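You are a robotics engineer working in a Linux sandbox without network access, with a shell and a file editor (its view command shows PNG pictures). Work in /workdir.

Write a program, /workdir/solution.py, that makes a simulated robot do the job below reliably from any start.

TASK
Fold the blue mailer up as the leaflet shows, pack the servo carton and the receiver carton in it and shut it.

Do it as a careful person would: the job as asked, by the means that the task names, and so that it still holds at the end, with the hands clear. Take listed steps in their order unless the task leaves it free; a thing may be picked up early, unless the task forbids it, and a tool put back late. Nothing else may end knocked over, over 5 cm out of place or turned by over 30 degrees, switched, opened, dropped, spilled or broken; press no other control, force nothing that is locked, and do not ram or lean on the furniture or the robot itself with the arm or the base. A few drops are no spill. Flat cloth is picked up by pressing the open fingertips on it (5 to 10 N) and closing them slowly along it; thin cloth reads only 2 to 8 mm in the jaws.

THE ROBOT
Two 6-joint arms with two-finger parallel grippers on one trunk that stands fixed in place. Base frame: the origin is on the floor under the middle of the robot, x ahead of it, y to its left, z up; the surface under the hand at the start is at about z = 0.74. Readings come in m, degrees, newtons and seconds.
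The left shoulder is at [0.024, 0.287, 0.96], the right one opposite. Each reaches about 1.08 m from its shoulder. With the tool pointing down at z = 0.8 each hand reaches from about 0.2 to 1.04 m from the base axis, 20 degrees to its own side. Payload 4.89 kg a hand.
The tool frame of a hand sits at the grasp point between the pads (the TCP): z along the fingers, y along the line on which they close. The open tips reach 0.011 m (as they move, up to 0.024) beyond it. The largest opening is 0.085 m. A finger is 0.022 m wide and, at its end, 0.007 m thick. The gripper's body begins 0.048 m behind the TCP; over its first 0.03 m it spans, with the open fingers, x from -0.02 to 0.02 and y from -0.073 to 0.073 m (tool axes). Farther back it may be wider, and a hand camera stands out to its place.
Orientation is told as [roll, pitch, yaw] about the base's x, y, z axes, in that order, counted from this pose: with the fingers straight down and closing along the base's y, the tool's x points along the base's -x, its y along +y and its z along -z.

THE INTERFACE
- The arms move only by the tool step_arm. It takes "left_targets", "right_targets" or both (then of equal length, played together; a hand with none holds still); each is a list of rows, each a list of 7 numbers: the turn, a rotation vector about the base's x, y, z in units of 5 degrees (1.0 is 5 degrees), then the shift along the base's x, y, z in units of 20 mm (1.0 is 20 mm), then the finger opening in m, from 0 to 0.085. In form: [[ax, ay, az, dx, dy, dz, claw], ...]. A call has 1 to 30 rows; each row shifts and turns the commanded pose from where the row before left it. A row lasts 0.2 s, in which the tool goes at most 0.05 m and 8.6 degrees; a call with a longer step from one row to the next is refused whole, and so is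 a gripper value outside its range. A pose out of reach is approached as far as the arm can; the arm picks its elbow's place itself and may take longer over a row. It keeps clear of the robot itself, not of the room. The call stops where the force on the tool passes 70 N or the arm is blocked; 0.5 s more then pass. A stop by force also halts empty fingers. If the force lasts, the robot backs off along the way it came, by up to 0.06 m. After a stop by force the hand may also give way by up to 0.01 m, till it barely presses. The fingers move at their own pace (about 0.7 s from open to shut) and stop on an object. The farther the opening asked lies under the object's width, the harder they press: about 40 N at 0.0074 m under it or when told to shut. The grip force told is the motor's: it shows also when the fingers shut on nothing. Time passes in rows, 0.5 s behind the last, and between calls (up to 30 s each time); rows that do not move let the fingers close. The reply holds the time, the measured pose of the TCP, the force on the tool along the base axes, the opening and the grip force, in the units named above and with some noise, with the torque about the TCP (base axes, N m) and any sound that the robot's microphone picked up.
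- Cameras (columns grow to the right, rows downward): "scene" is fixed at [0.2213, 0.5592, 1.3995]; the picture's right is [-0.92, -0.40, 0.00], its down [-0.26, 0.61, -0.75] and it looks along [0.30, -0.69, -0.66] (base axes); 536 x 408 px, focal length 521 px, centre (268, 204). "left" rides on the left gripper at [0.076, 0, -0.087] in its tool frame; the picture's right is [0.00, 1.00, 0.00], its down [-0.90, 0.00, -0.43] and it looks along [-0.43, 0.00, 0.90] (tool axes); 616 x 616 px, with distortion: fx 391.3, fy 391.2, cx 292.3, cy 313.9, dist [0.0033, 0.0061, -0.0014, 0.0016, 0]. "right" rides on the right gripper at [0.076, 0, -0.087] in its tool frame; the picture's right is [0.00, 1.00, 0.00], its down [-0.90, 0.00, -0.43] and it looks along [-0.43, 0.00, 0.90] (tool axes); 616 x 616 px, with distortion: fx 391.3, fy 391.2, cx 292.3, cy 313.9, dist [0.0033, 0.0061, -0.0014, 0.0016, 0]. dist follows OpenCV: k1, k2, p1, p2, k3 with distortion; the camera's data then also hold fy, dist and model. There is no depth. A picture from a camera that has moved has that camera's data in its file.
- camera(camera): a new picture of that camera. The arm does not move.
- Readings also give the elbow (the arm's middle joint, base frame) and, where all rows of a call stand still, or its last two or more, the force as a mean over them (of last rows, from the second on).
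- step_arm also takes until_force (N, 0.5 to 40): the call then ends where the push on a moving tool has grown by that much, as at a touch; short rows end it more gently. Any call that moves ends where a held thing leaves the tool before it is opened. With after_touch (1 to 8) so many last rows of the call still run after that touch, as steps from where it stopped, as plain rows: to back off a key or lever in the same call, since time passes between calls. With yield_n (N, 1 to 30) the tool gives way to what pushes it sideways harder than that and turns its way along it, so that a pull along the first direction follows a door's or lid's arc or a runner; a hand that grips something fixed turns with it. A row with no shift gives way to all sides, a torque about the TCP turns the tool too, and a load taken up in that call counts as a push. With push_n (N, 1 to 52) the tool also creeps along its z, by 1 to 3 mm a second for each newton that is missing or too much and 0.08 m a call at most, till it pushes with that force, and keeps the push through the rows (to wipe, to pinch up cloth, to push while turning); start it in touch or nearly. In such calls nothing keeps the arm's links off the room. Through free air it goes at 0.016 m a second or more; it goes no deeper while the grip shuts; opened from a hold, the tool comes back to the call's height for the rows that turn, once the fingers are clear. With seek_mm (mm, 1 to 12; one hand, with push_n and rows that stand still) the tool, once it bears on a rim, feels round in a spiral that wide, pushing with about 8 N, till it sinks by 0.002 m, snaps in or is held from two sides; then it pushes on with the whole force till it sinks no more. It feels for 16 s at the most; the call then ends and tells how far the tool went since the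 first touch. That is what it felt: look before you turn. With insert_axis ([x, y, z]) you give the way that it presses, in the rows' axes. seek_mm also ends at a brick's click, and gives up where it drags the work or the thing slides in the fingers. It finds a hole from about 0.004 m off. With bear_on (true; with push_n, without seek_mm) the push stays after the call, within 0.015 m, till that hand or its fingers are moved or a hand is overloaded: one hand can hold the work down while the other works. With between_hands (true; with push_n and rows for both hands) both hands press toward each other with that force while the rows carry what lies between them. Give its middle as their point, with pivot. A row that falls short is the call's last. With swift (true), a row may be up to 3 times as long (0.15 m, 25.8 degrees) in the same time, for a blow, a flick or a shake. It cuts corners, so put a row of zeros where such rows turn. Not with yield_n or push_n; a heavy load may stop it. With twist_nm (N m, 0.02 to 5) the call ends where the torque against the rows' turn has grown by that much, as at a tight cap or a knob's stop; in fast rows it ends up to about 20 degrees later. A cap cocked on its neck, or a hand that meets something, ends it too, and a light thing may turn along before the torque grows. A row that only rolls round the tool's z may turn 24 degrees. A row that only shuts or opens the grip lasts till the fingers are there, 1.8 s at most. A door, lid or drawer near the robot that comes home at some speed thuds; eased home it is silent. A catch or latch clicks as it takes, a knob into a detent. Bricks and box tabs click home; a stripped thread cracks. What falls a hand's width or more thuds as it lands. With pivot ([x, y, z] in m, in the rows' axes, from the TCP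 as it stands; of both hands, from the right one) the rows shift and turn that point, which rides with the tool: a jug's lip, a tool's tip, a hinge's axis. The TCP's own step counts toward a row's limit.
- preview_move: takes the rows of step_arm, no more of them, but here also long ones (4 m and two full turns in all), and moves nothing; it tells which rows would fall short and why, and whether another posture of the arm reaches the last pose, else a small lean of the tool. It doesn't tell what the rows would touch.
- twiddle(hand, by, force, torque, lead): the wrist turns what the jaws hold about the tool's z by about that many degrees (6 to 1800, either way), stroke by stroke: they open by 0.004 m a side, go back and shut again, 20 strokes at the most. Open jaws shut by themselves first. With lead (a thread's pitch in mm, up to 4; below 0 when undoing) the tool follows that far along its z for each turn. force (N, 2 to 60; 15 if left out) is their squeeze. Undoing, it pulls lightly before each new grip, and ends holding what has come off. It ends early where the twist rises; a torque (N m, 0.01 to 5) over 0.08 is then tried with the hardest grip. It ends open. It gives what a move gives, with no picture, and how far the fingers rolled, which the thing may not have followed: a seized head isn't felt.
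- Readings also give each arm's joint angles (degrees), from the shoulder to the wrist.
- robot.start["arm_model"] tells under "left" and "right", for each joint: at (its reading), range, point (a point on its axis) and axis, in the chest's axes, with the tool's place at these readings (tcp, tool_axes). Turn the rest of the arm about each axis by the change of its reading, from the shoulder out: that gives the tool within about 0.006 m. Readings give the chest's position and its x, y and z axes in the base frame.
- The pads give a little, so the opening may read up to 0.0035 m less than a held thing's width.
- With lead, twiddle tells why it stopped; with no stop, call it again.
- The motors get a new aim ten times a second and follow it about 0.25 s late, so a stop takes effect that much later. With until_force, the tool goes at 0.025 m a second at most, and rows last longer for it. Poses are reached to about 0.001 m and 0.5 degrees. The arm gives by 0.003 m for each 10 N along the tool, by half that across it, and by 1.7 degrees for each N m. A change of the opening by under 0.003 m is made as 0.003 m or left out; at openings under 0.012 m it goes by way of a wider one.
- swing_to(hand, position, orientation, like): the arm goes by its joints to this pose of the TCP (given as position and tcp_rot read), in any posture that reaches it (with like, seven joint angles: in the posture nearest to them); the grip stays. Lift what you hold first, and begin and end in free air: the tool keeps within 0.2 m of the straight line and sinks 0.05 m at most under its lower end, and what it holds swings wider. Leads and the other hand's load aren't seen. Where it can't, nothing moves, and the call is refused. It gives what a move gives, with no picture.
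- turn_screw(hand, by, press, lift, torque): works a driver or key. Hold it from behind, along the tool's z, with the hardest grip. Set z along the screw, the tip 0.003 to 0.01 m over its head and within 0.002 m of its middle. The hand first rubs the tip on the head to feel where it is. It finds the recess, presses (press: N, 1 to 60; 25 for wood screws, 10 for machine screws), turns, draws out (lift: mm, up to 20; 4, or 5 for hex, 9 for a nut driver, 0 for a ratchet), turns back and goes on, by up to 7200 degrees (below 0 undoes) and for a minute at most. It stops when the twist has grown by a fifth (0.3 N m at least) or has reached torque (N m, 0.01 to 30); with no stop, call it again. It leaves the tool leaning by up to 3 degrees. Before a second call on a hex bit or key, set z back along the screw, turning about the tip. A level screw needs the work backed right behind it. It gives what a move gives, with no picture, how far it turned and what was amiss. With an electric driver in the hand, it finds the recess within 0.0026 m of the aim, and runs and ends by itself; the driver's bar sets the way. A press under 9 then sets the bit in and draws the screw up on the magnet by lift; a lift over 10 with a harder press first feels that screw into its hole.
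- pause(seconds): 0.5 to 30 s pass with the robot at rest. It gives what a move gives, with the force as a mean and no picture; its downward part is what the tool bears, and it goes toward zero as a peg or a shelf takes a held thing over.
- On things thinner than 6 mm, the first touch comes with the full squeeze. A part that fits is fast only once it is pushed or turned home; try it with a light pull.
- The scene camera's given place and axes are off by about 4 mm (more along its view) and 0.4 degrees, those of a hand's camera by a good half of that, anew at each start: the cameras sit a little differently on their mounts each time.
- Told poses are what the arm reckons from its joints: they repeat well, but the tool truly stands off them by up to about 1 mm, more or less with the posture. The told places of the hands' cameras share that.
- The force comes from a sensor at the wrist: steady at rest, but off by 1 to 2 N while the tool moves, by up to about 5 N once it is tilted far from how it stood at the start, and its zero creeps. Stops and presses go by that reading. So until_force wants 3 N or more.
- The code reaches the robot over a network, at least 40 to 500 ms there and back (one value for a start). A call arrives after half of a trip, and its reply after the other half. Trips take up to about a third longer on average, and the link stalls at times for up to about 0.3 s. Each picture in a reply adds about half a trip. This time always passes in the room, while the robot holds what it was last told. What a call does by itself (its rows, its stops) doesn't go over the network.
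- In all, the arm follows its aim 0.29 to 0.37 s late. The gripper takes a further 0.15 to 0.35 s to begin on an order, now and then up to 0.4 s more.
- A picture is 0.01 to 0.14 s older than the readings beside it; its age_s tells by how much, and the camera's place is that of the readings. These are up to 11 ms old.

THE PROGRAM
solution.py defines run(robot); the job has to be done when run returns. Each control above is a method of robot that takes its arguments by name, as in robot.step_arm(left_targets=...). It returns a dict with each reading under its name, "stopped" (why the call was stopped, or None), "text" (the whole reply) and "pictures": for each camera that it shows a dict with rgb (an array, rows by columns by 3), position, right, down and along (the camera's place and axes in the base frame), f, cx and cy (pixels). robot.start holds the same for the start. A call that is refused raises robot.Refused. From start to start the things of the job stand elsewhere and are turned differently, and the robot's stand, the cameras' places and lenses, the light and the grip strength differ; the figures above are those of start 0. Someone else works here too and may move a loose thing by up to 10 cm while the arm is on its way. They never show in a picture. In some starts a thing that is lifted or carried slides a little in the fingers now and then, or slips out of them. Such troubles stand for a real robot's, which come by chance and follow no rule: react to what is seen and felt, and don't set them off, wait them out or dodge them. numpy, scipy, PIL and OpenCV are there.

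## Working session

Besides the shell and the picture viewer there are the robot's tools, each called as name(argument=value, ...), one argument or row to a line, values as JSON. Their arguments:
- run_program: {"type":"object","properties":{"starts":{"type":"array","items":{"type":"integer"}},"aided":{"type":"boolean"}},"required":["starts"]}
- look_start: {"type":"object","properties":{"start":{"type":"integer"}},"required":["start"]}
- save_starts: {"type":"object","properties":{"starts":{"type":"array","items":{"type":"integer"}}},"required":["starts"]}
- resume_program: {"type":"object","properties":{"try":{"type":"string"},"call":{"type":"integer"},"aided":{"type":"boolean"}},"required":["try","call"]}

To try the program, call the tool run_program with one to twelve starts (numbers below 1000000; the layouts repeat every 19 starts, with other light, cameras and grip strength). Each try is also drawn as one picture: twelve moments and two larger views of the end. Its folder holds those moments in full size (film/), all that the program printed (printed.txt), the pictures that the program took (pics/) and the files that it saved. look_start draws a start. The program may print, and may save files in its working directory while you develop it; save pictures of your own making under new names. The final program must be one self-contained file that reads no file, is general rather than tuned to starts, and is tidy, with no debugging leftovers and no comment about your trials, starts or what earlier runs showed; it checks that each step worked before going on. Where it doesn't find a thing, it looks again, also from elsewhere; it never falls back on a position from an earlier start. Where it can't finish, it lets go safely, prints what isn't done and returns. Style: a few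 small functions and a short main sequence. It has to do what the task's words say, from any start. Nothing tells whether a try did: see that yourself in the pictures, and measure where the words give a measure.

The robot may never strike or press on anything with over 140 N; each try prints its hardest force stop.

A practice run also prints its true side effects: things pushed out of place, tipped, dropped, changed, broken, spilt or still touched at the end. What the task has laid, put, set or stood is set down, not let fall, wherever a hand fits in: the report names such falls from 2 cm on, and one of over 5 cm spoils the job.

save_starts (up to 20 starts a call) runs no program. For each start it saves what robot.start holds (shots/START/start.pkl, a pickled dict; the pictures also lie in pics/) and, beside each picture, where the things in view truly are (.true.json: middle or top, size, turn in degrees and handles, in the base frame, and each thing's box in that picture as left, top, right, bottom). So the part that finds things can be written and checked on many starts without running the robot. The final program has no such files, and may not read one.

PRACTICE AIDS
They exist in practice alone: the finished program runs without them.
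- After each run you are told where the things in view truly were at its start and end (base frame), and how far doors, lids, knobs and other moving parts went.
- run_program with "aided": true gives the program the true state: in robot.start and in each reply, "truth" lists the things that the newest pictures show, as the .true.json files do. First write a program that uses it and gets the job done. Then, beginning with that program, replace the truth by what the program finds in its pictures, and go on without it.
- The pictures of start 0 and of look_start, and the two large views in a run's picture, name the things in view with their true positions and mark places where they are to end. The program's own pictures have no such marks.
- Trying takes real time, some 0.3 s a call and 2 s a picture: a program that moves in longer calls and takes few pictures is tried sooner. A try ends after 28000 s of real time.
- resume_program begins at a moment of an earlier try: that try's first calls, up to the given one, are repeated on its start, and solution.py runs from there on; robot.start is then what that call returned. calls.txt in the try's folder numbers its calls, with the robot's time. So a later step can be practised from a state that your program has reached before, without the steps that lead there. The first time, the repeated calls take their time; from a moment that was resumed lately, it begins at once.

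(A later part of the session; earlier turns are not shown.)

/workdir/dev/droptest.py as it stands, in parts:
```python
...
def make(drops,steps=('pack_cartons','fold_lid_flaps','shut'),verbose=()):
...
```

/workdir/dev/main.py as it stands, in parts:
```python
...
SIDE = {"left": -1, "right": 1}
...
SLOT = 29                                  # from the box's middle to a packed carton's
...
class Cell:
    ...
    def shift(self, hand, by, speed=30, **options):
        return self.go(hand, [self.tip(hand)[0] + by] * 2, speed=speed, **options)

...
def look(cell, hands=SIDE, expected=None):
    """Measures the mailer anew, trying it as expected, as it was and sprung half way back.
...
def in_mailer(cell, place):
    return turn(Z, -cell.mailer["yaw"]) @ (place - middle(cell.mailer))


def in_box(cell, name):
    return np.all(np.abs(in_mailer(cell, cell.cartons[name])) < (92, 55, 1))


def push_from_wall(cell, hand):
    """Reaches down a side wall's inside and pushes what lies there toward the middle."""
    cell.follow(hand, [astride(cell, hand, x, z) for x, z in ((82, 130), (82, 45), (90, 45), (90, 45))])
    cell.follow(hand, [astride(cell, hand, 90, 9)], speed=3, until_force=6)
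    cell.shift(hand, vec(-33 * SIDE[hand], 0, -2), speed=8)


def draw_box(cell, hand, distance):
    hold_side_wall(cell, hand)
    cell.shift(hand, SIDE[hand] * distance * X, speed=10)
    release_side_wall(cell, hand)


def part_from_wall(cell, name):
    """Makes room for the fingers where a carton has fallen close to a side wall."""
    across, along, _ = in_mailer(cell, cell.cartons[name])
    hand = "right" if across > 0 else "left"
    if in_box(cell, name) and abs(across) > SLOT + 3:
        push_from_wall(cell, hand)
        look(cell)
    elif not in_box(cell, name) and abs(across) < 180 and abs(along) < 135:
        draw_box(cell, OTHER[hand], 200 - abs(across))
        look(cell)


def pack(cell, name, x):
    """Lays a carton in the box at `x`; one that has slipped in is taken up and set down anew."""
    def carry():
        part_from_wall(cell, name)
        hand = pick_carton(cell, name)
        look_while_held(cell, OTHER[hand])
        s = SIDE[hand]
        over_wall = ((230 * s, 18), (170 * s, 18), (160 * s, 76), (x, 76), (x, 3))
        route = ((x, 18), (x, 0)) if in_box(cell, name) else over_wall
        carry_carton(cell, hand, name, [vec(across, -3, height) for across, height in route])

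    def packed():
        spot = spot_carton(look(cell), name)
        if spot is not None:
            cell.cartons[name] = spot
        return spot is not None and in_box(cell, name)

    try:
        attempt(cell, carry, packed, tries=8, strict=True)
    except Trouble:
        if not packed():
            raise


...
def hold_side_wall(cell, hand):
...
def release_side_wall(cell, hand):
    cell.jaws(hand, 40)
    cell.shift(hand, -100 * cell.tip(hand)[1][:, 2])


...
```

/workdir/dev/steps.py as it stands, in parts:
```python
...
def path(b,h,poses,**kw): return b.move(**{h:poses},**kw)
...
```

resume_program(
  try="065_start76008",
  call=305,
  aided=true,
)

```text
start 76008: the program ran to its end; ended at 926 s after 145 calls; force stops 0; side effects: none; picture: runs/075_start76008/film.png
truly, at the start (base frame, m): blue mailer middle [0.493, -0.086, 0.741], turned -86.0 degrees; servo carton middle [0.538, 0.316, 0.749], turned -128.0 degrees; blue mailer inside top [0.497, -0.086, 0.743], turned -86.0 degrees; receiver carton middle [0.676, -0.319, 0.748], turned 12.0 degrees; blue mailer left lid wing middle [0.66, 0.036, 0.741], turned to 0.0 degrees (shut 90.0, open 0.0); blue mailer left back ear middle [0.571, 0.04, 0.741], turned to 0.0 degrees (shut 90.0, open 0.0); blue mailer left inner wall middle [0.479, 0.113, 0.741], turned to 0.0 degrees (shut 90.0, open 0.0); blue mailer left wall top middle [0.482, 0.079, 0.741], turned to 0.0 degrees (shut 90.0, open 0.0); blue mailer left outer wall middle [0.484, 0.044, 0.741], turned to -0.0 degrees (shut 90.0, open 0.0); blue mailer right inner wall middle [0.507, -0.284, 0.741], turned to 0.0 degrees (shut 90.0, open 0.0); blue mailer right wall top middle [0.505, -0.25, 0.741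], turned to 0.0 degrees (shut 90.0, open 0.0); blue mailer right back ear middle [0.588, -0.199, 0.741], turned to 0.0 degrees (shut 90.0, open 0.0); blue mailer right lid wing middle [0.675, -0.184, 0.741], turned to 0.0 degrees (shut 90.0, open 0.0); blue mailer tuck flap middle [0.75, -0.068, 0.741], turned to -0.0 degrees (shut 90.0, open 0.0); blue mailer lid middle [0.667, -0.074, 0.741], turned to -0.0 degrees (shut 90.0, open 0.0); blue mailer right outer wall middle [0.502, -0.216, 0.741], turned to -0.0 degrees (shut 90.0, open 0.0)
truly, at the end (base frame, m): blue mailer middle [0.55, 0.082, 0.741], turned -87.0 degrees; servo carton middle [0.543, 0.113, 0.752], turned -177.0 degrees; blue mailer inside top [0.554, 0.082, 0.743], turned -87.0 degrees; receiver carton middle [0.547, 0.051, 0.751], turned 6.0 degrees; blue mailer left lid wing middle [0.601, 0.195, 0.86], turned to 0.7 degrees (shut 90.0, open 0.0); blue mailer right lid wing middle [0.612, -0.025, 0.86], turned to 0.0 degrees (shut 90.0, open 0.0); blue mailer left wall top middle [0.545, 0.177, 0.804], turned to 92.8 degrees (shut 90.0, open 0.0); blue mailer right wall top middle [0.554, -0.013, 0.804], turned to 93.5 degrees (shut 90.0, open 0.0); blue mailer left outer wall middle [0.545, 0.18, 0.773], turned to 89.6 degrees (shut 90.0, open 0.0); blue mailer right outer wall middle [0.554, -0.016, 0.773], turned to 89.6 degrees (shut 90.0, open 0.0); blue mailer left inner wall middle [0.545, 0.173, 0.773], turned to 86.5 degrees (shut 90.0, open 0.0); blue mailer right inner wall middle [0.554, -0.009, 0.773], turned to 85.9 degrees (shut 90.0, open 0.0); blue mailer tuck flap middle [0.606, 0.085, 0.942], turned to 0.8 degrees (shut 90.0, open 0.0); blue mailer lid middle [0.607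, 0.085, 0.859], turned to 0.5 degrees (shut 90.0, open 0.0); blue mailer front wall middle [0.493, 0.079, 0.773], turned to 89.5 degrees (shut 90.0, open 0.0); blue mailer back wall middle [0.606, 0.085, 0.773], turned to 89.4 degrees (shut 90.0, open 0.0)
truly, parts that move: blue mailer left lid wing turns from 90 (shut) to 0 (open) degrees: 0 at the start, 0 to 0.8 on the way, 0.7 at the end; blue mailer left back ear turns from 90 (shut) to 0 (open) degrees: 0 at the start, 0 to 89.5 on the way, 89.5 at the end; blue mailer left inner wall turns from 90 (shut) to 0 (open) degrees: 0 at the start, 0 to 86.5 on the way, 86.5 at the end; blue mailer left wall top turns from 90 (shut) to 0 (open) degrees: 0 at the start, 0 to 92.9 on the way, 92.8 at the end; blue mailer left outer wall turns from 90 (shut) to 0 (open) degrees: -0 at the start, -0 to 89.6 on the way, 89.6 at the end; blue mailer right inner wall turns from 90 (shut) to 0 (open) degrees: 0 at the start, 0 to 85.9 on the way, 85.9 at the end; blue mailer right wall top turns from 90 (shut) to 0 (open) degrees: 0 at the start, 0 to 93.5 on the way, 93.5 at the end; blue mailer right back ear turns from 90 (shut) to 0 (open) degrees: 0 at the start, 0 to 0 on the way, 0 at the end
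A step failed at 724 s: test release at -86.
A step failed at 809 s: test release at 62.
A step failed at 842 s: a finger met something beside the receiver carton.
A step failed at 876 s: a finger met something beside the receiver carton.
```

```bash
cd /workdir; cp dev/main.py solution.py; cut -c1-150 runs/075_start76008/log.txt | grep -v "hold_side_wall\|approach_carton\|mailer_views\|release_side\| carry (" | sed 's/ [RL][tsi]=.*//; s/front[-+].*//' | head -56
```

```text
{'left': np.float64(16.7), 'right': np.float64(18.5)}
#7 t689 look[lr] setup (-7,551,3) a0.99 cpu0 err(-2.2,0.6,-0.1) 
== #7 t689 real4 done 
#9 servo carton (36, 58, 18) a0.96 cpu0 err(-1.6,0.9,-0) true(-441.0,534.0,9.0,0.0,0.0)
#11 servo carton (36, 58, 18) a0.97 cpu0 err(-1.2,1.0,0) true(-441.0,534.0,9.0,0.0,0.0)
 #12 pick_carton l(-0.8,-0.4,63.0) F(-0.8,0.0,-0.1) o48.0 g0
 #13 pick_carton l(0.2,-0.3,6.4) F(-0.6,0.2,-0.1) o48.0 g0
 #14 pick_carton l(0.1,-0.3,4.6) F(-0.5,0.1,-0.3) o35.6 g12
!! #21 Trouble test release at -86 in carry
#27 t724 look[lr] packed (-7,552,3) a0.98 cpu0 err(-1.9,1.0,-0.0) 
 #28 push_from_wall l(-119.4,-2.3,45.4) F(0.4,0.3,0.0) o60.4 g0
 #29 push_from_wall l(-119.6,-2.4,9.6) F(0.3,-0.0,0.4) o60.4 g0
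 #30 push_from_wall l(-86.4,-2.8,7.2) F(-1.2,-0.0,-0.3) o60.4 g0
#35 t740 look[lr] part_from_wall (-11,551,3) a0.98 cpu0 err(-2.0,0.6,0.2) 
#37 servo carton (36, 58, 18) a0.95 cpu0 err(-0.9,2.3,0) true(-32.0,546.0,12.0,2.0,180.0)
#39 servo carton (36, 58, 18) a0.98 cpu0 err(-1.3,2.1,1) true(-32.0,546.0,12.0,2.0,180.0)
 #40 pick_carton l(0.6,-0.6,62.6) F(-0.6,0.1,0.3) o48.4 g0
 #41 pick_carton l(0.6,-0.4,6.1) F(-0.4,0.2,0.0) o48.4 g0
 #42 pick_carton l(0.6,-0.4,4.4) F(-0.2,0.4,0.0) o35.6 g13
#56 t774 look[lr] packed (-12,551,3) a0.98 cpu0 err(-2.1,0.4,0.0) 
#58 receiver carton (34, 52, 17) a0.97 cpu0 err(-0.8,0.1,1) true(410.0,699.0,8.0,0.0,0.0)
#60 receiver carton (34, 52, 17) a0.97 cpu0 err(-0.9,0.4,1) true(410.0,699.0,8.0,0.0,0.0)
 #61 pick_carton r(-0.6,-0.5,61.6) F(0.4,0.2,0.9) o46.0 g0
 #62 pick_carton r(0.2,-0.3,6.4) F(1.1,0.6,0.5) o46.0 g0
 #63 pick_carton r(0.2,-0.4,4.7) F(0.7,0.8,0.5) o33.6 g10
!! #70 Trouble test release at 62 in carry
#76 t809 look[lr] packed (-11,551,3) a0.98 cpu0 err(-1.9,0.6,0.1) 
 #77 push_from_wall r(119.8,-3.3,44.8) F(-0.3,-0.2,-0.4) o60.0 g0
 #78 push_from_wall r(119.8,-2.9,13.3) F(-0.3,0.9,2.0) o60.0 g0
 #79 push_from_wall r(87.1,-2.7,13.2) F(1.6,-0.9,4.3) o60.8 g0
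#84 t825 look[lr] part_from_wall (-39,550,3) a0.98 cpu0 err(-1.3,0.4,0.1) 
#86 receiver carton (34, 52, 17) a0.99 cpu0 err(-0.9,1.6,-1) true(22.0,549.0,11.0,3.0,0.0)
#88 receiver carton (34, 52, 17) a1.00 cpu0 err(-0.5,2.3,-0) true(22.0,549.0,11.0,3.0,0.0)
 #89 pick_carton r(0.6,-0.2,64.8) F(1.1,-0.8,6.8) o46.8 g2
 #90 pick_carton r(0.2,0.1,64.8) F(1.0,-0.4,3.9) o46.4 g1
!! #90 Trouble a finger met something beside the receiver carton in pick_carton
#96 t842 look[lr] packed (-46,551,3) a0.98 cpu0 err(-1.7,0.4,0.0) 
 #97 push_from_wall r(119.7,-2.7,44.8) F(0.2,0.5,0.4) o60.0 g0
 #98 push_from_wall r(119.7,-2.0,13.6) F(0.2,0.9,2.2) o60.0 g0
 #99 push_from_wall r(86.1,-2.3,13.1) F(1.7,0.3,3.8) o60.4 g0
#104 t858 look[lr] part_from_wall (-76,549,3) a0.98 cpu0 err(-1.5,0.5,0.1) 
#106 receiver carton (34, 52, 17) a0.99 cpu0 err(-0.9,2.0,-0) true(-15.0,548.0,11.0,2.0,0.0)
#108 receiver carton (34, 52, 17) a1.00 cpu0 err(-0.9,2.4,1) true(-15.0,548.0,11.0,2.0,0.0)
 #109 pick_carton r(1.2,0.5,64.6) F(0.4,1.6,7.3) o46.4 g1
 #110 pick_carton r(0.8,0.5,64.8) F(-0.1,-0.6,3.9) o46.4 g1
!! #110 Trouble a finger met something beside the receiver carton in pick_carton
#116 t876 look[lr] packed (-84,550,3) a0.98 cpu0 err(-1.7,0.6,0.0) 
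 #117 push_from_wall r(119.6,-3.7,44.8) F(0.1,0.3,0.2) o60.4 g0
 #118 push_from_wall r(119.6,-3.3,9.8) F(-0.6,0.7,1.1) o60.4 g1
 #119 push_from_wall r(86.9,-3.4,7.5) F(0.3,0.1,0.3) o60.4 g0
#124 t892 look[lr] part_from_wall (-84,550,3) a0.98 cpu0 err(-1.7,0.8,0.1) 
#126 receiver carton (34, 52, 17) a0.99 cpu0 err(-1.1,1.2,-0) true(-57.0,547.0,11.0,4.0,0.0)
#128 receiver carton (34, 52, 17) a0.99 cpu0 err(-0.7,2.2,-0) true(-57.0,547.0,11.0,4.0,0.0)
 #129 pick_carton r(-0.0,-1.6,61.4) F(0.2,-0.4,-0.4) o46.4 g0
 #130 pick_carton r(-0.6,-0.3,6.4) F(0.3,0.3,0.4) o46.4 g0
 #131 pick_carton r(-0.5,-0.4,4.8) F(0.3,0.3,0.5) o33.6 g10
```

```bash
cd /workdir/dev; python - <<'E'
s=open('main.py').read()
def rep(a,b,n=1):
    global s
    assert s.count(a)==n,a
    s=s.replace(a,b)
a=s.index('def draw_box('); b=s.index('def pack(cell')
s=s[:a]+'''def part_from_wall(cell, name):
    """Makes room for the fingers where a carton has fallen close to a side wall."""
    across, along, _ = in_mailer(cell, cell.cartons[name])
    near, far = ("right", "left") if across > 0 else ("left", "right")
    if SLOT + 3 < abs(across) < 180 and abs(along) < 135:
        inside = in_box(cell, name)
        hold_side_wall(cell, far)
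        if inside:
            push_from_wall(cell, near)
        else:
            cell.shift(far, SIDE[far] * (200 - abs(across)) * X, speed=10)
        release_side_wall(cell, far)
        look(cell)


'''+s[b:]
open('main.py','w').write(s)
E
cat > ../solution.py <<'E'
import sys; sys.path.insert(0,'/workdir/dev')
import droptest
run=droptest.make({'servo carton':[122,66],'receiver carton':[100,56]},verbose=('push_from_wall',))
E
```

```text
(no output)
```

resume_program(
  try="065_start76008",
  call=305,
  aided=true,
)

```text
start 76008: the program ran to its end; ended at 1239 s after 299 calls; force stops 0; side effects: spares servo was dropped, not set down; servo carton was let fall 7 cm into its place; picture: runs/076_start76008/film.png
truly, at the start (base frame, m): blue mailer middle [0.493, -0.086, 0.741], turned -86.0 degrees; servo carton middle [0.538, 0.316, 0.749], turned -128.0 degrees; blue mailer inside top [0.497, -0.086, 0.743], turned -86.0 degrees; receiver carton middle [0.676, -0.319, 0.748], turned 12.0 degrees; blue mailer left lid wing middle [0.66, 0.036, 0.741], turned to 0.0 degrees (shut 90.0, open 0.0); blue mailer left back ear middle [0.571, 0.04, 0.741], turned to 0.0 degrees (shut 90.0, open 0.0); blue mailer left inner wall middle [0.479, 0.113, 0.741], turned to 0.0 degrees (shut 90.0, open 0.0); blue mailer left wall top middle [0.482, 0.079, 0.741], turned to 0.0 degrees (shut 90.0, open 0.0); blue mailer left outer wall middle [0.484, 0.044, 0.741], turned to -0.0 degrees (shut 90.0, open 0.0); blue mailer right inner wall middle [0.507, -0.284, 0.741], turned to 0.0 degrees (shut 90.0, open 0.0); blue mailer right wall top middle [0.505, -0.25, 0.741], turned to 0.0 degrees (shut 90.0, open 0.0); blue mailer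 right back ear middle [0.588, -0.199, 0.741], turned to 0.0 degrees (shut 90.0, open 0.0); blue mailer right lid wing middle [0.675, -0.184, 0.741], turned to 0.0 degrees (shut 90.0, open 0.0); blue mailer tuck flap middle [0.75, -0.068, 0.741], turned to -0.0 degrees (shut 90.0, open 0.0); blue mailer lid middle [0.667, -0.074, 0.741], turned to -0.0 degrees (shut 90.0, open 0.0); blue mailer right outer wall middle [0.502, -0.216, 0.741], turned to -0.0 degrees (shut 90.0, open 0.0)
truly, at the end (base frame, m): blue mailer middle [0.55, -0.012, 0.741], turned -86.0 degrees; blue mailer left wall top middle [0.542, 0.083, 0.805], turned to 88.0 degrees (shut 90.0, open 0.0); blue mailer right wall top middle [0.557, -0.107, 0.805], turned to 89.2 degrees (shut 90.0, open 0.0); blue mailer left outer wall middle [0.542, 0.086, 0.773], turned to 89.6 degrees (shut 90.0, open 0.0); blue mailer right outer wall middle [0.557, -0.11, 0.773], turned to 89.6 degrees (shut 90.0, open 0.0); blue mailer right front ear middle [0.525, -0.109, 0.772], turned to 89.5 degrees (shut 90.0, open 0.0); blue mailer right inner wall middle [0.557, -0.103, 0.774], turned to 90.2 degrees (shut 90.0, open 0.0); blue mailer right lid wing middle [0.557, -0.098, 0.779], turned to 92.5 degrees (shut 90.0, open 0.0); blue mailer left lid wing middle [0.544, 0.073, 0.779], turned to 93.9 degrees (shut 90.0, open 0.0); blue mailer lid middle [0.55, -0.012, 0.802], turned to 91.2 degrees (shut 90.0, open 0.0); blue mailer front wall middle [0.493, -0.017, 0.773], turned to 89.2 degrees (shut 90.0, open 0.0); blue mailer tuck flap middle [0.496, -0.016, 0.772], turned to 88.4 degrees (shut 90.0, open 0.0); blue mailer back wall middle [0.605, -0.008, 0.773], turned to 91.2 degrees (shut 90.0,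 open 0.0); leaflet middle [0.923, -0.154, 0.873], turned -88.0 degrees
truly, parts that move: blue mailer left lid wing turns from 90 (shut) to 0 (open) degrees: 0 at the start, 0 to 160.8 on the way, 93.9 at the end; blue mailer left back ear turns from 90 (shut) to 0 (open) degrees: 0 at the start, 0 to 0 on the way, 0 at the end; blue mailer left inner wall turns from 90 (shut) to 0 (open) degrees: 0 at the start, 0 to 91.3 on the way, 91.3 at the end; blue mailer left wall top turns from 90 (shut) to 0 (open) degrees: 0 at the start, 0 to 94 on the way, 88 at the end; blue mailer left outer wall turns from 90 (shut) to 0 (open) degrees: -0 at the start, -0 to 90.3 on the way, 89.6 at the end; blue mailer right inner wall turns from 90 (shut) to 0 (open) degrees: 0 at the start, 0 to 90.2 on the way, 90.2 at the end; blue mailer right wall top turns from 90 (shut) to 0 (open) degrees: 0 at the start, 0 to 93.5 on the way, 89.2 at the end; blue mailer right back ear turns from 90 (shut) to 0 (open) degrees: 0 at the start, 0 to 89.8 on the way, 89.5 at the end
A step failed at 723 s: test release at -122.
A step failed at 781 s: test release at -66.
A step failed at 829 s: a finger met something beside the servo carton.
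A step failed at 928 s: test release at 100.
A step failed at 984 s: test release at 56.
```

```bash
cd /workdir; cp dev/main.py solution.py; cut -c1-150 runs/076_start76008/log.txt | grep -v "hold_side_wall\|approach_carton\|mailer_views\|release_side\| carry (\|fold_lid_flaps (\|done $" | sed 's/ [RL][tsi]=.*//; s/front[-+].*//' | awk '!/carton \(3/ || (++k%2)' | head -56
```

```text
{'left': np.float64(16.7), 'right': np.float64(18.5)}
#7 t689 look[lr] setup (-7,551,3) a0.99 cpu0 err(-2.2,0.6,-0.1) 
#9 servo carton (36, 58, 18) a0.95 cpu0 err(-1.4,0.7,1) true(-441.0,534.0,9.0,0.0,0.0)
!! #21 Trouble test release at -122 in carry
#27 t723 look[lr] packed (-7,551,3) a0.99 cpu0 err(-1.9,0.8,0.0) 
#42 t748 look[lr] part_from_wall (59,554,4) a0.99 cpu0 err(-1.4,1.3,0.5) 
#44 servo carton (36, 58, 18) a0.96 cpu0 err(-0.8,0.2,1) true(-130.0,542.0,9.0,3.0,0.0)
!! #56 Trouble test release at -66 in carry
#62 t781 look[lr] packed (59,553,4) a0.97 cpu0 err(-1.3,0.3,0.2) 
 #70 push_from_wall l(-119.8,-3.4,45.0) F(0.1,0.1,-0.6) o60.4 g0 [r F(-0.4,0.2,7.8)]
 #71 push_from_wall l(-119.7,-3.0,20.9) F(-1.4,-0.8,2.5) o60.4 g0 [r F(-1.1,1.9,1.2)]
 #72 push_from_wall l(-87.1,-3.6,19.4) F(-1.5,0.4,1.4) o61.2 g0
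#79 t811 look[lr] part_from_wall (58,553,4) a0.97 cpu0 err(-0.8,0.8,0.2) 
#81 servo carton (36, 58, 18) a0.95 cpu0 err(-1.0,1.6,1) true(3.0,546.0,12.0,4.0,0.0)
!! #85 Trouble a finger met something beside the servo carton in pick_carton
 ~#88 left aim off (0.9,0.6,-0.6) 0.7
#91 t829 look[lr] packed (62,554,4) a0.97 cpu0 err(-1.2,0.2,0.3) 
 #99 push_from_wall l(-119.9,-3.0,45.0) F(-0.2,0.4,-0.1) o60.4 g0 [r F(-1.0,-1.6,7.3)]
 #100 push_from_wall l(-119.1,-3.4,11.0) F(2.0,0.3,3.4) o60.8 g2 [r F(-1.8,1.6,4.7)]
 #101 push_from_wall l(-87.2,-3.2,6.6) F(-0.9,-0.4,-0.5) o60.4 g0 [r F(-1.3,-0.7,9.5)]
#108 t861 look[lr] part_from_wall (61,553,4) a0.97 cpu0 err(-0.8,0.2,0.3) 
#110 servo carton (36, 58, 18) a0.93 cpu0 err(-0.9,1.1,1) true(38.0,549.0,12.0,4.0,0.0)
#129 t894 look[lr] packed (61,552,4) a0.97 cpu0 err(-1.3,-0.2,0.3) 
#131 receiver carton (34, 52, 17) a0.97 cpu0 err(-0.8,0.2,0) true(410.0,699.0,8.0,0.0,0.0)
!! #143 Trouble test release at 100 in carry
#149 t928 look[lr] packed (61,552,4) a0.98 cpu0 err(-1.2,-0.1,0.2) 
#164 t952 look[lr] part_from_wall (17,549,4) a0.97 cpu0 err(-1.8,-0.1,0.3) 
#166 receiver carton (34, 52, 17) a0.97 cpu0 err(-0.4,0.4,1) true(218.0,567.0,8.0,-4.0,180.0)
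!! #178 Trouble test release at 56 in carry
#184 t984 look[lr] packed (17,550,4) a0.98 cpu0 err(-1.2,0.6,0.3) 
 #192 push_from_wall [l F(-2.6,-1.2,6.9)] r(119.9,-2.7,44.7) F(-0.0,0.8,0.5) o60.0 g0
 #193 push_from_wall [l F(-2.0,0.2,5.3)] r(118.5,-2.4,10.9) F(-2.5,0.1,4.9) o60.4 g2
 #194 push_from_wall [l F(-1.8,1.6,5.9)] r(86.5,-3.1,7.5) F(0.3,0.4,0.7) o60.0 g0
#201 t1016 look[lr] part_from_wall (16,550,4) a0.98 cpu0 err(-1.5,0.4,0.0) 
#203 receiver carton (34, 52, 17) a0.99 cpu0 err(-0.8,1.5,-0) true(44.0,547.0,11.0,5.0,180.0)
#222 t1051 look[lr] packed (16,550,4) a0.98 cpu0 err(-1.6,0.6,-0.0) 
== #222 t1051 real183 done pack_cartons
   true servo carton (-29.6,-6.1,12.0) (4.0,0.0)
   true receiver carton (33.6,-4.2,11.0) (9.0,180.0)
== #281 t1188 real270 done fold_lid_flaps
   true servo carton (-30.6,-6.2,12.0) (5.0,0.0)
#299 t1239 look[lr] shut (11,550,5) a0.99 cpu2 err(-1.4,0.6,0.3) 
== #299 t1239 real294 done shut
END Lw=94 Rw=92
   true servo carton (-31.4,-5.7,12.0) (4.0,0.0)
   true receiver carton (33.0,-4.0,11.0) (10.0,180.0)
```

```bash
cd /workdir/dev; sed -i 's/route = ((x, 18), (x, 0)) if in_box/route = ((x, 40), (x, 0)) if in_box/' main.py; grep -n "route = " main.py
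cat > ../solution.py <<'E'
import sys; sys.path.insert(0,'/workdir/dev')
import droptest
run=droptest.make({'servo carton':[29],'receiver carton':[42]},steps=('pack_cartons',))
E
```

```text
763:        route = ((x, 40), (x, 0)) if in_box(cell, name) else over_wall
```

resume_program(
  try="065_start76008",
  call=305,
  aided=true,
)

```text
start 76008: the program ran to its end; ended at 863 s after 106 calls; force stops 0; side effects: spares servo was dropped, not set down; spares receiver was dropped, not set down; servo carton was let fall 7 cm into its place; receiver carton was let fall 7 cm into its place; picture: runs/077_start76008/film.png
truly, at the start (base frame, m): blue mailer middle [0.493, -0.086, 0.741], turned -86.0 degrees; servo carton middle [0.538, 0.316, 0.749], turned -128.0 degrees; blue mailer inside top [0.497, -0.086, 0.743], turned -86.0 degrees; receiver carton middle [0.676, -0.319, 0.748], turned 12.0 degrees; blue mailer left lid wing middle [0.66, 0.036, 0.741], turned to 0.0 degrees (shut 90.0, open 0.0); blue mailer left back ear middle [0.571, 0.04, 0.741], turned to 0.0 degrees (shut 90.0, open 0.0); blue mailer left inner wall middle [0.479, 0.113, 0.741], turned to 0.0 degrees (shut 90.0, open 0.0); blue mailer left wall top middle [0.482, 0.079, 0.741], turned to 0.0 degrees (shut 90.0, open 0.0); blue mailer left outer wall middle [0.484, 0.044, 0.741], turned to -0.0 degrees (shut 90.0, open 0.0); blue mailer right inner wall middle [0.507, -0.284, 0.741], turned to 0.0 degrees (shut 90.0, open 0.0); blue mailer right wall top middle [0.505, -0.25, 0.741], turned to 0.0 degrees (shut 90.0, open 0.0); blue mailer right back ear middle [0.588, -0.199, 0.741], turned to 0.0 degrees (shut 90.0, open 0.0); blue mailer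 right lid wing middle [0.675, -0.184, 0.741], turned to 0.0 degrees (shut 90.0, open 0.0); blue mailer tuck flap middle [0.75, -0.068, 0.741], turned to -0.0 degrees (shut 90.0, open 0.0); blue mailer lid middle [0.667, -0.074, 0.741], turned to -0.0 degrees (shut 90.0, open 0.0); blue mailer right outer wall middle [0.502, -0.216, 0.741], turned to -0.0 degrees (shut 90.0, open 0.0)
truly, at the end (base frame, m): blue mailer middle [0.551, 0.007, 0.741], turned -87.0 degrees; servo carton middle [0.545, 0.038, 0.752], turned -177.0 degrees; blue mailer inside top [0.555, 0.008, 0.743], turned -87.0 degrees; receiver carton middle [0.552, -0.025, 0.751], turned 8.0 degrees; blue mailer left lid wing middle [0.602, 0.12, 0.86], turned to 0.7 degrees (shut 90.0, open 0.0); blue mailer right lid wing middle [0.614, -0.1, 0.86], turned to 0.0 degrees (shut 90.0, open 0.0); blue mailer left wall top middle [0.546, 0.102, 0.804], turned to 91.6 degrees (shut 90.0, open 0.0); blue mailer right wall top middle [0.556, -0.088, 0.804], turned to 92.7 degrees (shut 90.0, open 0.0); blue mailer left outer wall middle [0.546, 0.106, 0.773], turned to 89.6 degrees (shut 90.0, open 0.0); blue mailer right outer wall middle [0.557, -0.091, 0.773], turned to 89.6 degrees (shut 90.0, open 0.0); blue mailer right inner wall middle [0.556, -0.084, 0.773], turned to 86.6 degrees (shut 90.0, open 0.0); blue mailer tuck flap middle [0.608, 0.01, 0.942], turned to 0.8 degrees (shut 90.0, open 0.0); blue mailer lid middle [0.609, 0.01, 0.859], turned to 0.3 degrees (shut 90.0, open 0.0); blue mailer front wall middle [0.495, 0.004, 0.773], turned to 89.5 degrees (shut 90.0, open 0.0); blue mailer back wall middle [0.608, 0.01, 0.773], turned to 89.5 degrees (shut 90.0, open 0.0); leaflet middle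 [0.923, -0.154, 0.873], turned -88.0 degrees
truly, parts that move: blue mailer left lid wing turns from 90 (shut) to 0 (open) degrees: 0 at the start, 0 to 0.8 on the way, 0.7 at the end; blue mailer left back ear turns from 90 (shut) to 0 (open) degrees: 0 at the start, 0 to 0 on the way, 0 at the end; blue mailer left inner wall turns from 90 (shut) to 0 (open) degrees: 0 at the start, 0 to 87.7 on the way, 87.7 at the end; blue mailer left wall top turns from 90 (shut) to 0 (open) degrees: 0 at the start, 0 to 92.9 on the way, 91.6 at the end; blue mailer left outer wall turns from 90 (shut) to 0 (open) degrees: -0 at the start, -0 to 89.9 on the way, 89.6 at the end; blue mailer right inner wall turns from 90 (shut) to 0 (open) degrees: 0 at the start, 0 to 86.6 on the way, 86.6 at the end; blue mailer right wall top turns from 90 (shut) to 0 (open) degrees: 0 at the start, 0 to 93.5 on the way, 92.7 at the end; blue mailer right back ear turns from 90 (shut) to 0 (open) degrees: 0 at the start, 0 to 0 on the way, 0 at the end
A step failed at 724 s: test release at -29.
A step failed at 796 s: test release at 42.
```

```bash
cd /workdir; cp dev/main.py solution.py; cut -c1-150 runs/077_start76008/log.txt | grep "Trouble\|true "
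```

```text
!! #21 Trouble test release at -29 in carry
!! #62 Trouble test release at 42 in carry
   true servo carton (-29.1,-5.3,12.0) (3.0,0.0)
   true receiver carton (34.2,-1.7,11.0) (8.0,0.0)
```

```bash
cd /workdir/dev; sed -i 's/route = ((x, 40), (x, 0)) if in_box/route = ((x, 18), (x, 0)) if in_box/' main.py; cp main.py ../solution.py; python -m pyflakes main.py 2>&1 | head; awk 'length>118' main.py; wc -l main.py; sed -n '/^def in_mailer/,/^# -.*front and back/p' main.py
```

```text
python3.13: No module named pyflakes
1216 main.py
def in_mailer(cell, place):
    return turn(Z, -cell.mailer["yaw"]) @ (place - middle(cell.mailer))


def in_box(cell, name):
    return np.all(np.abs(in_mailer(cell, cell.cartons[name])) < (92, 55, 1))


def push_from_wall(cell, hand):
    """Reaches down a side wall's inside and pushes what lies there toward the middle."""
    cell.follow(hand, [astride(cell, hand, x, z) for x, z in ((82, 130), (82, 45), (90, 45), (90, 45))])
    cell.follow(hand, [astride(cell, hand, 90, 9)], speed=3, until_force=6)
    cell.shift(hand, vec(-33 * SIDE[hand], 0, -2), speed=8)


def part_from_wall(cell, name):
    """Makes room for the fingers where a carton has fallen close to a side wall."""
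    across, along, _ = in_mailer(cell, cell.cartons[name])
    near, far = ("right", "left") if across > 0 else ("left", "right")
    if SLOT + 3 < abs(across) < 180 and abs(along) < 135:
        inside = in_box(cell, name)
        hold_side_wall(cell, far)
        if inside:
            push_from_wall(cell, near)
        else:
            cell.shift(far, SIDE[far] * (200 - abs(across)) * X, speed=10)
        release_side_wall(cell, far)
        look(cell)


def pack(cell, name, x):
    """Lays a carton in the box at `x`; one that has slipped in is taken up and set down anew."""
    def carry():
        part_from_wall(cell, name)
        hand = pick_carton(cell, name)
        look_while_held(cell, OTHER[hand])
        s = SIDE[hand]
        over_wall = ((230 * s, 18), (170 * s, 18), (160 * s, 76), (x, 76), (x, 3))
        route = ((x, 18), (x, 0)) if in_box(cell, name) else over_wall
        carry_carton(cell, hand, name, [vec(across, -3, height) for across, height in route])

    def packed():
        spot = spot_carton(look(cell), name)
        if spot is not None:
            cell.cartons[name] = spot
        return spot is not None and in_box(cell, name)

    try:
        attempt(cell, carry, packed, tries=8, strict=True)
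    except Trouble:
        if not packed():
            raise


def pack_cartons(cell):
    """The second carton gets the place on its own side, so that it never passes over the first."""
    first, second = CARTONS
    x = np.copysign(SLOT, in_mailer(cell, cell.cartons[second])[0])
    pack(cell, first, -x)
    pack(cell, second, x)


# ---------------------------------------------------------------- front and back wall
```

run_program(
  starts=[95000,95002,95004,95006,95008,95010,95012,95014,95016,95018],
)

```text
start 95000: the program ran to its end; ended at 971 s after 428 calls; force stops 0; side effects: none; picture: runs/078_start95000/film.png
truly, at the start (base frame, m): blue mailer middle [0.491, -0.07, 0.741], turned 157.0 degrees; servo carton middle [0.455, 0.192, 0.749], turned -44.0 degrees; blue mailer inside top [0.489, -0.073, 0.743], turned 157.0 degrees; receiver carton middle [0.545, -0.372, 0.748], turned 70.0 degrees; blue mailer left lid wing middle [0.524, -0.274, 0.741], turned to 0.0 degrees (shut 90.0, open 0.0); blue mailer left back ear middle [0.567, -0.197, 0.741], turned to 0.0 degrees (shut 90.0, open 0.0); blue mailer lid middle [0.423, -0.23, 0.741], turned to -0.0 degrees (shut 90.0, open 0.0); blue mailer tuck flap middle [0.39, -0.306, 0.741], turned to -0.0 degrees (shut 90.0, open 0.0); blue mailer back wall middle [0.456, -0.151, 0.741], turned to -0.0 degrees (shut 90.0, open 0.0); blue mailer left outer wall middle [0.611, -0.121, 0.741], turned to -0.0 degrees (shut 90.0, open 0.0); blue mailer left wall top middle [0.643, -0.134, 0.741], turned to 0.0 degrees (shut 90.0, open 0.0); blue mailer front wall middle [0.525, 0.011, 0.741], turned to 0.0 degrees (shut 90.0, open 0.0); blue mailer left inner wall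 middle [0.674, -0.148, 0.741], turned to 0.0 degrees (shut 90.0, open 0.0); blue mailer right front ear middle [0.415, 0.057, 0.741], turned to -0.0 degrees (shut 90.0, open 0.0); blue mailer left front ear middle [0.635, -0.037, 0.741], turned to -0.0 degrees (shut 90.0, open 0.0); blue mailer right lid wing middle [0.321, -0.187, 0.741], turned to 0.0 degrees (shut 90.0, open 0.0)
truly, at the end (base frame, m): blue mailer middle [0.47, 0.0, 0.741], turned -87.0 degrees; blue mailer left wall top middle [0.464, 0.096, 0.804], turned to 91.0 degrees (shut 90.0, open 0.0); blue mailer right wall top middle [0.475, -0.095, 0.804], turned to 92.0 degrees (shut 90.0, open 0.0); blue mailer left outer wall middle [0.464, 0.099, 0.773], turned to 89.6 degrees (shut 90.0, open 0.0); blue mailer right outer wall middle [0.476, -0.098, 0.773], turned to 89.6 degrees (shut 90.0, open 0.0); blue mailer right front ear middle [0.444, -0.096, 0.772], turned to 89.5 degrees (shut 90.0, open 0.0); blue mailer left lid wing middle [0.466, 0.086, 0.779], turned to 92.5 degrees (shut 90.0, open 0.0); blue mailer right lid wing middle [0.476, -0.085, 0.779], turned to 93.0 degrees (shut 90.0, open 0.0); blue mailer right inner wall middle [0.475, -0.091, 0.773], turned to 87.4 degrees (shut 90.0, open 0.0); blue mailer lid middle [0.47, 0.001, 0.802], turned to 91.2 degrees (shut 90.0, open 0.0); blue mailer front wall middle [0.413, -0.003, 0.773], turned to 89.2 degrees (shut 90.0, open 0.0); blue mailer tuck flap middle [0.416, -0.003, 0.772], turned to 88.4 degrees (shut 90.0, open 0.0); blue mailer back wall middle [0.526, 0.004, 0.773], turned to 91.2 degrees (shut 90.0, open 0.0); leaflet middle [0.839, -0.1, 0.873], turned -90.0 degrees
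truly, parts that move: blue mailer left lid wing turns from 90 (shut) to 0 (open) degrees: 0 at the start, 0 to 159.2 on the way, 92.5 at the end; blue mailer left back ear turns from 90 (shut) to 0 (open) degrees: 0 at the start, -60.9 to 149.1 on the way, 89.5 at the end; blue mailer lid turns from 90 (shut) to 0 (open) degrees: -0 at the start, -5.8 to 91.2 on the way, 91.2 at the end; blue mailer tuck flap turns from 90 (shut) to 0 (open) degrees: -0 at the start, -0 to 111.1 on the way, 88.4 at the end; blue mailer back wall turns from 90 (shut) to 0 (open) degrees: -0 at the start, -0 to 157.3 on the way, 91.2 at the end; blue mailer left outer wall turns from 90 (shut) to 0 (open) degrees: -0 at the start, -0.2 to 90.4 on the way, 89.6 at the end; blue mailer left wall top turns from 90 (shut) to 0 (open) degrees: 0 at the start, 0 to 94.1 on the way, 91 at the end; blue mailer front wall turns from 90 (shut) to 0 (open) degrees: 0 at the start, 0 to 155.7 on the way, 89.2 at the end
The mailer is folded, packed and shut.

start 95002: the program ran to its end; ended at 1023 s after 424 calls; force stops 0; side effects: none; picture: runs/078_start95002/film.png
truly, at the start (base frame, m): blue mailer middle [0.606, -0.011, 0.741], turned -94.0 degrees; servo carton middle [0.788, 0.265, 0.749], turned -146.0 degrees; blue mailer inside top [0.61, -0.011, 0.743], turned -94.0 degrees; receiver carton middle [0.533, -0.283, 0.748], turned 89.0 degrees; blue mailer right inner wall middle [0.591, -0.209, 0.741], turned to 0.0 degrees (shut 90.0, open 0.0); blue mailer right wall top middle [0.594, -0.175, 0.741], turned to 0.0 degrees (shut 90.0, open 0.0); blue mailer right outer wall middle [0.596, -0.141, 0.741], turned to -0.0 degrees (shut 90.0,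 open 0.0); blue mailer right front ear middle [0.511, -0.124, 0.741], turned to -0.0 degrees (shut 90.0, open 0.0); blue mailer right back ear middle [0.683, -0.137, 0.741], turned to 0.0 degrees (shut 90.0, open 0.0); blue mailer left inner wall middle [0.621, 0.188, 0.741], turned to 0.0 degrees (shut 90.0, open 0.0); blue mailer right lid wing middle [0.772, -0.134, 0.741], turned to 0.0 degrees (shut 90.0, open 0.0); blue mailer left wall top middle [0.618, 0.154, 0.741], turned to 0.0 degrees (shut 90.0, open 0.0); blue mailer left outer wall middle [0.615, 0.119, 0.741], turned to -0.0 degrees (shut 90.0, open 0.0); blue mailer front wall middle [0.518, -0.004, 0.741], turned to 0.0 degrees (shut 90.0, open 0.0); blue mailer back wall middle [0.694, -0.017, 0.741], turned to -0.0 degrees (shut 90.0, open 0.0); blue mailer left front ear middle [0.528, 0.115, 0.741], turned to -0.0 degrees (shut 90.0, open 0.0)
truly, at the end (base frame, m): blue mailer left wall top middle [0.564, 0.093, 0.804], turned to 90.7 degrees (shut 90.0, open 0.0); blue mailer right wall top middle [0.566, -0.097, 0.804], turned to 92.0 degrees (shut 90.0, open 0.0); blue mailer left outer wall middle [0.564, 0.096, 0.773], turned to 89.6 degrees (shut 90.0, open 0.0); blue mailer right outer wall middle [0.566, -0.101, 0.773], turned to 89.6 degrees (shut 90.0, open 0.0); blue mailer left lid wing middle [0.565, 0.083, 0.779], turned to 93.5 degrees (shut 90.0, open 0.0); blue mailer right inner wall middle [0.566, -0.094, 0.773], turned to 87.4 degrees (shut 90.0, open 0.0); blue mailer right lid wing middle [0.567, -0.088, 0.779], turned to 93.4 degrees (shut 90.0, open 0.0); blue mailer lid middle [0.565, -0.002, 0.802], turned to 91.2 degrees (shut 90.0, open 0.0); blue mailer front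 wall middle [0.508, -0.003, 0.773], turned to 89.2 degrees (shut 90.0, open 0.0); blue mailer tuck flap middle [0.511, -0.003, 0.772], turned to 88.4 degrees (shut 90.0, open 0.0); blue mailer back wall middle [0.621, -0.002, 0.773], turned to 91.2 degrees (shut 90.0, open 0.0)
truly, parts that move: blue mailer right inner wall turns from 90 (shut) to 0 (open) degrees: 0 at the start, 0 to 107.1 on the way, 87.4 at the end; blue mailer right wall top turns from 90 (shut) to 0 (open) degrees: 0 at the start, 0 to 99.5 on the way, 92 at the end; blue mailer right outer wall turns from 90 (shut) to 0 (open) degrees: -0 at the start, -0 to 90.4 on the way, 89.6 at the end; blue mailer right front ear turns from 90 (shut) to 0 (open) degrees: -0 at the start, -50.9 to 152.7 on the way, 89.5 at the end; blue mailer right back ear turns from 90 (shut) to 0 (open) degrees: 0 at the start, -50.4 to 146.6 on the way, 89.5 at the end; blue mailer left inner wall turns from 90 (shut) to 0 (open) degrees: 0 at the start, 0 to 109 on the way, 88.7 at the end; blue mailer right lid wing turns from 90 (shut) to 0 (open) degrees: 0 at the start, 0 to 159.2 on the way, 93.4 at the end; blue mailer left wall top turns from 90 (shut) to 0 (open) degrees: 0 at the start, 0 to 94.4 on the way, 90.7 at the end
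The mailer is folded, packed and shut.

start 95004: the program ran to its end; ended at 1187 s after 477 calls; force stops 0; side effects: none; picture: runs/078_start95004/film.png
truly, at the start (base frame, m): blue mailer middle [0.4, -0.068, 0.741], turned -67.0 degrees; servo carton middle [0.429, 0.238, 0.749], turned 56.0 degrees; blue mailer inside top [0.404, -0.067, 0.743], turned -67.0 degrees; receiver carton middle [0.375, -0.463, 0.748], turned -168.0 degrees; blue mailer tuck flap middle [0.638, 0.031, 0.741], turned to -0.0 degrees (shut 90.0, open 0.0); blue mailer left lid wing middle [0.519, 0.101, 0.741], turned to 0.0 degrees (shut 90.0, open 0.0); blue mailer right inner wall middle [0.477, -0.252, 0.741], turned to 0.0 degrees (shut 90.0, open 0.0); blue mailer lid middle [0.561, -0.001, 0.741], turned to -0.0 degrees (shut 90.0, open 0.0); leaflet middle [0.855, -0.048, 0.873], turned -87.0 degrees; blue mailer right wall top middle [0.464, -0.22, 0.741], turned to 0.0 degrees (shut 90.0, open 0.0); blue mailer left back ear middle [0.434, 0.076, 0.741], turned to 0.0 degrees (shut 90.0, open 0.0); blue mailer right back ear middle [0.526, -0.146, 0.741], turned to 0.0 degrees (shut 90.0, open 0.0); blue mailer right outer wall middle [0.45, -0.188, 0.741], turned to -0.0 degrees (shut 90.0, open 0.0); blue mailer back wall middle [0.482, -0.034, 0.741], turned to -0.0 degrees (shut 90.0, open 0.0); blue mailer right lid wing middle [0.604, -0.103, 0.741], turned to 0.0 degrees (shut 90.0, open 0.0); blue mailer right front ear middle [0.366, -0.212, 0.741], turned to -0.0 degrees (shut 90.0, open 0.0)
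truly, at the end (base frame, m): blue mailer middle [0.483, 0.002, 0.741], turned -85.0 degrees; blue mailer left wall top middle [0.475, 0.096, 0.804], turned to 90.5 degrees (shut 90.0, open 0.0); blue mailer right wall top middle [0.49, -0.093, 0.805], turned to 90.1 degrees (shut 90.0, open 0.0); blue mailer left outer wall middle [0.475, 0.1, 0.773], turned to 89.6 degrees (shut 90.0, open 0.0); blue mailer right outer wall middle [0.491, -0.097, 0.773], turned to 89.6 degrees (shut 90.0, open 0.0); blue mailer left lid wing middle [0.477, 0.087, 0.779], turned to 92.7 degrees (shut 90.0, open 0.0); blue mailer left inner wall middle [0.475, 0.093, 0.773], turned to 88.8 degrees (shut 90.0, open 0.0); blue mailer right inner wall middle [0.49, -0.09, 0.774], turned to 89.2 degrees (shut 90.0, open 0.0); blue mailer right lid wing middle [0.491, -0.084, 0.779], turned to 93.5 degrees (shut 90.0, open 0.0); blue mailer lid middle [0.483, 0.002, 0.802], turned to 91.2 degrees (shut 90.0, open 0.0); blue mailer front wall middle [0.426, -0.003, 0.773], turned to 89.2 degrees (shut 90.0, open 0.0); blue mailer tuck flap middle [0.429, -0.003, 0.772], turned to 88.4 degrees (shut 90.0, open 0.0); blue mailer back wall middle [0.538, 0.006, 0.773], turned to 91.2 degrees (shut 90.0, open 0.0)
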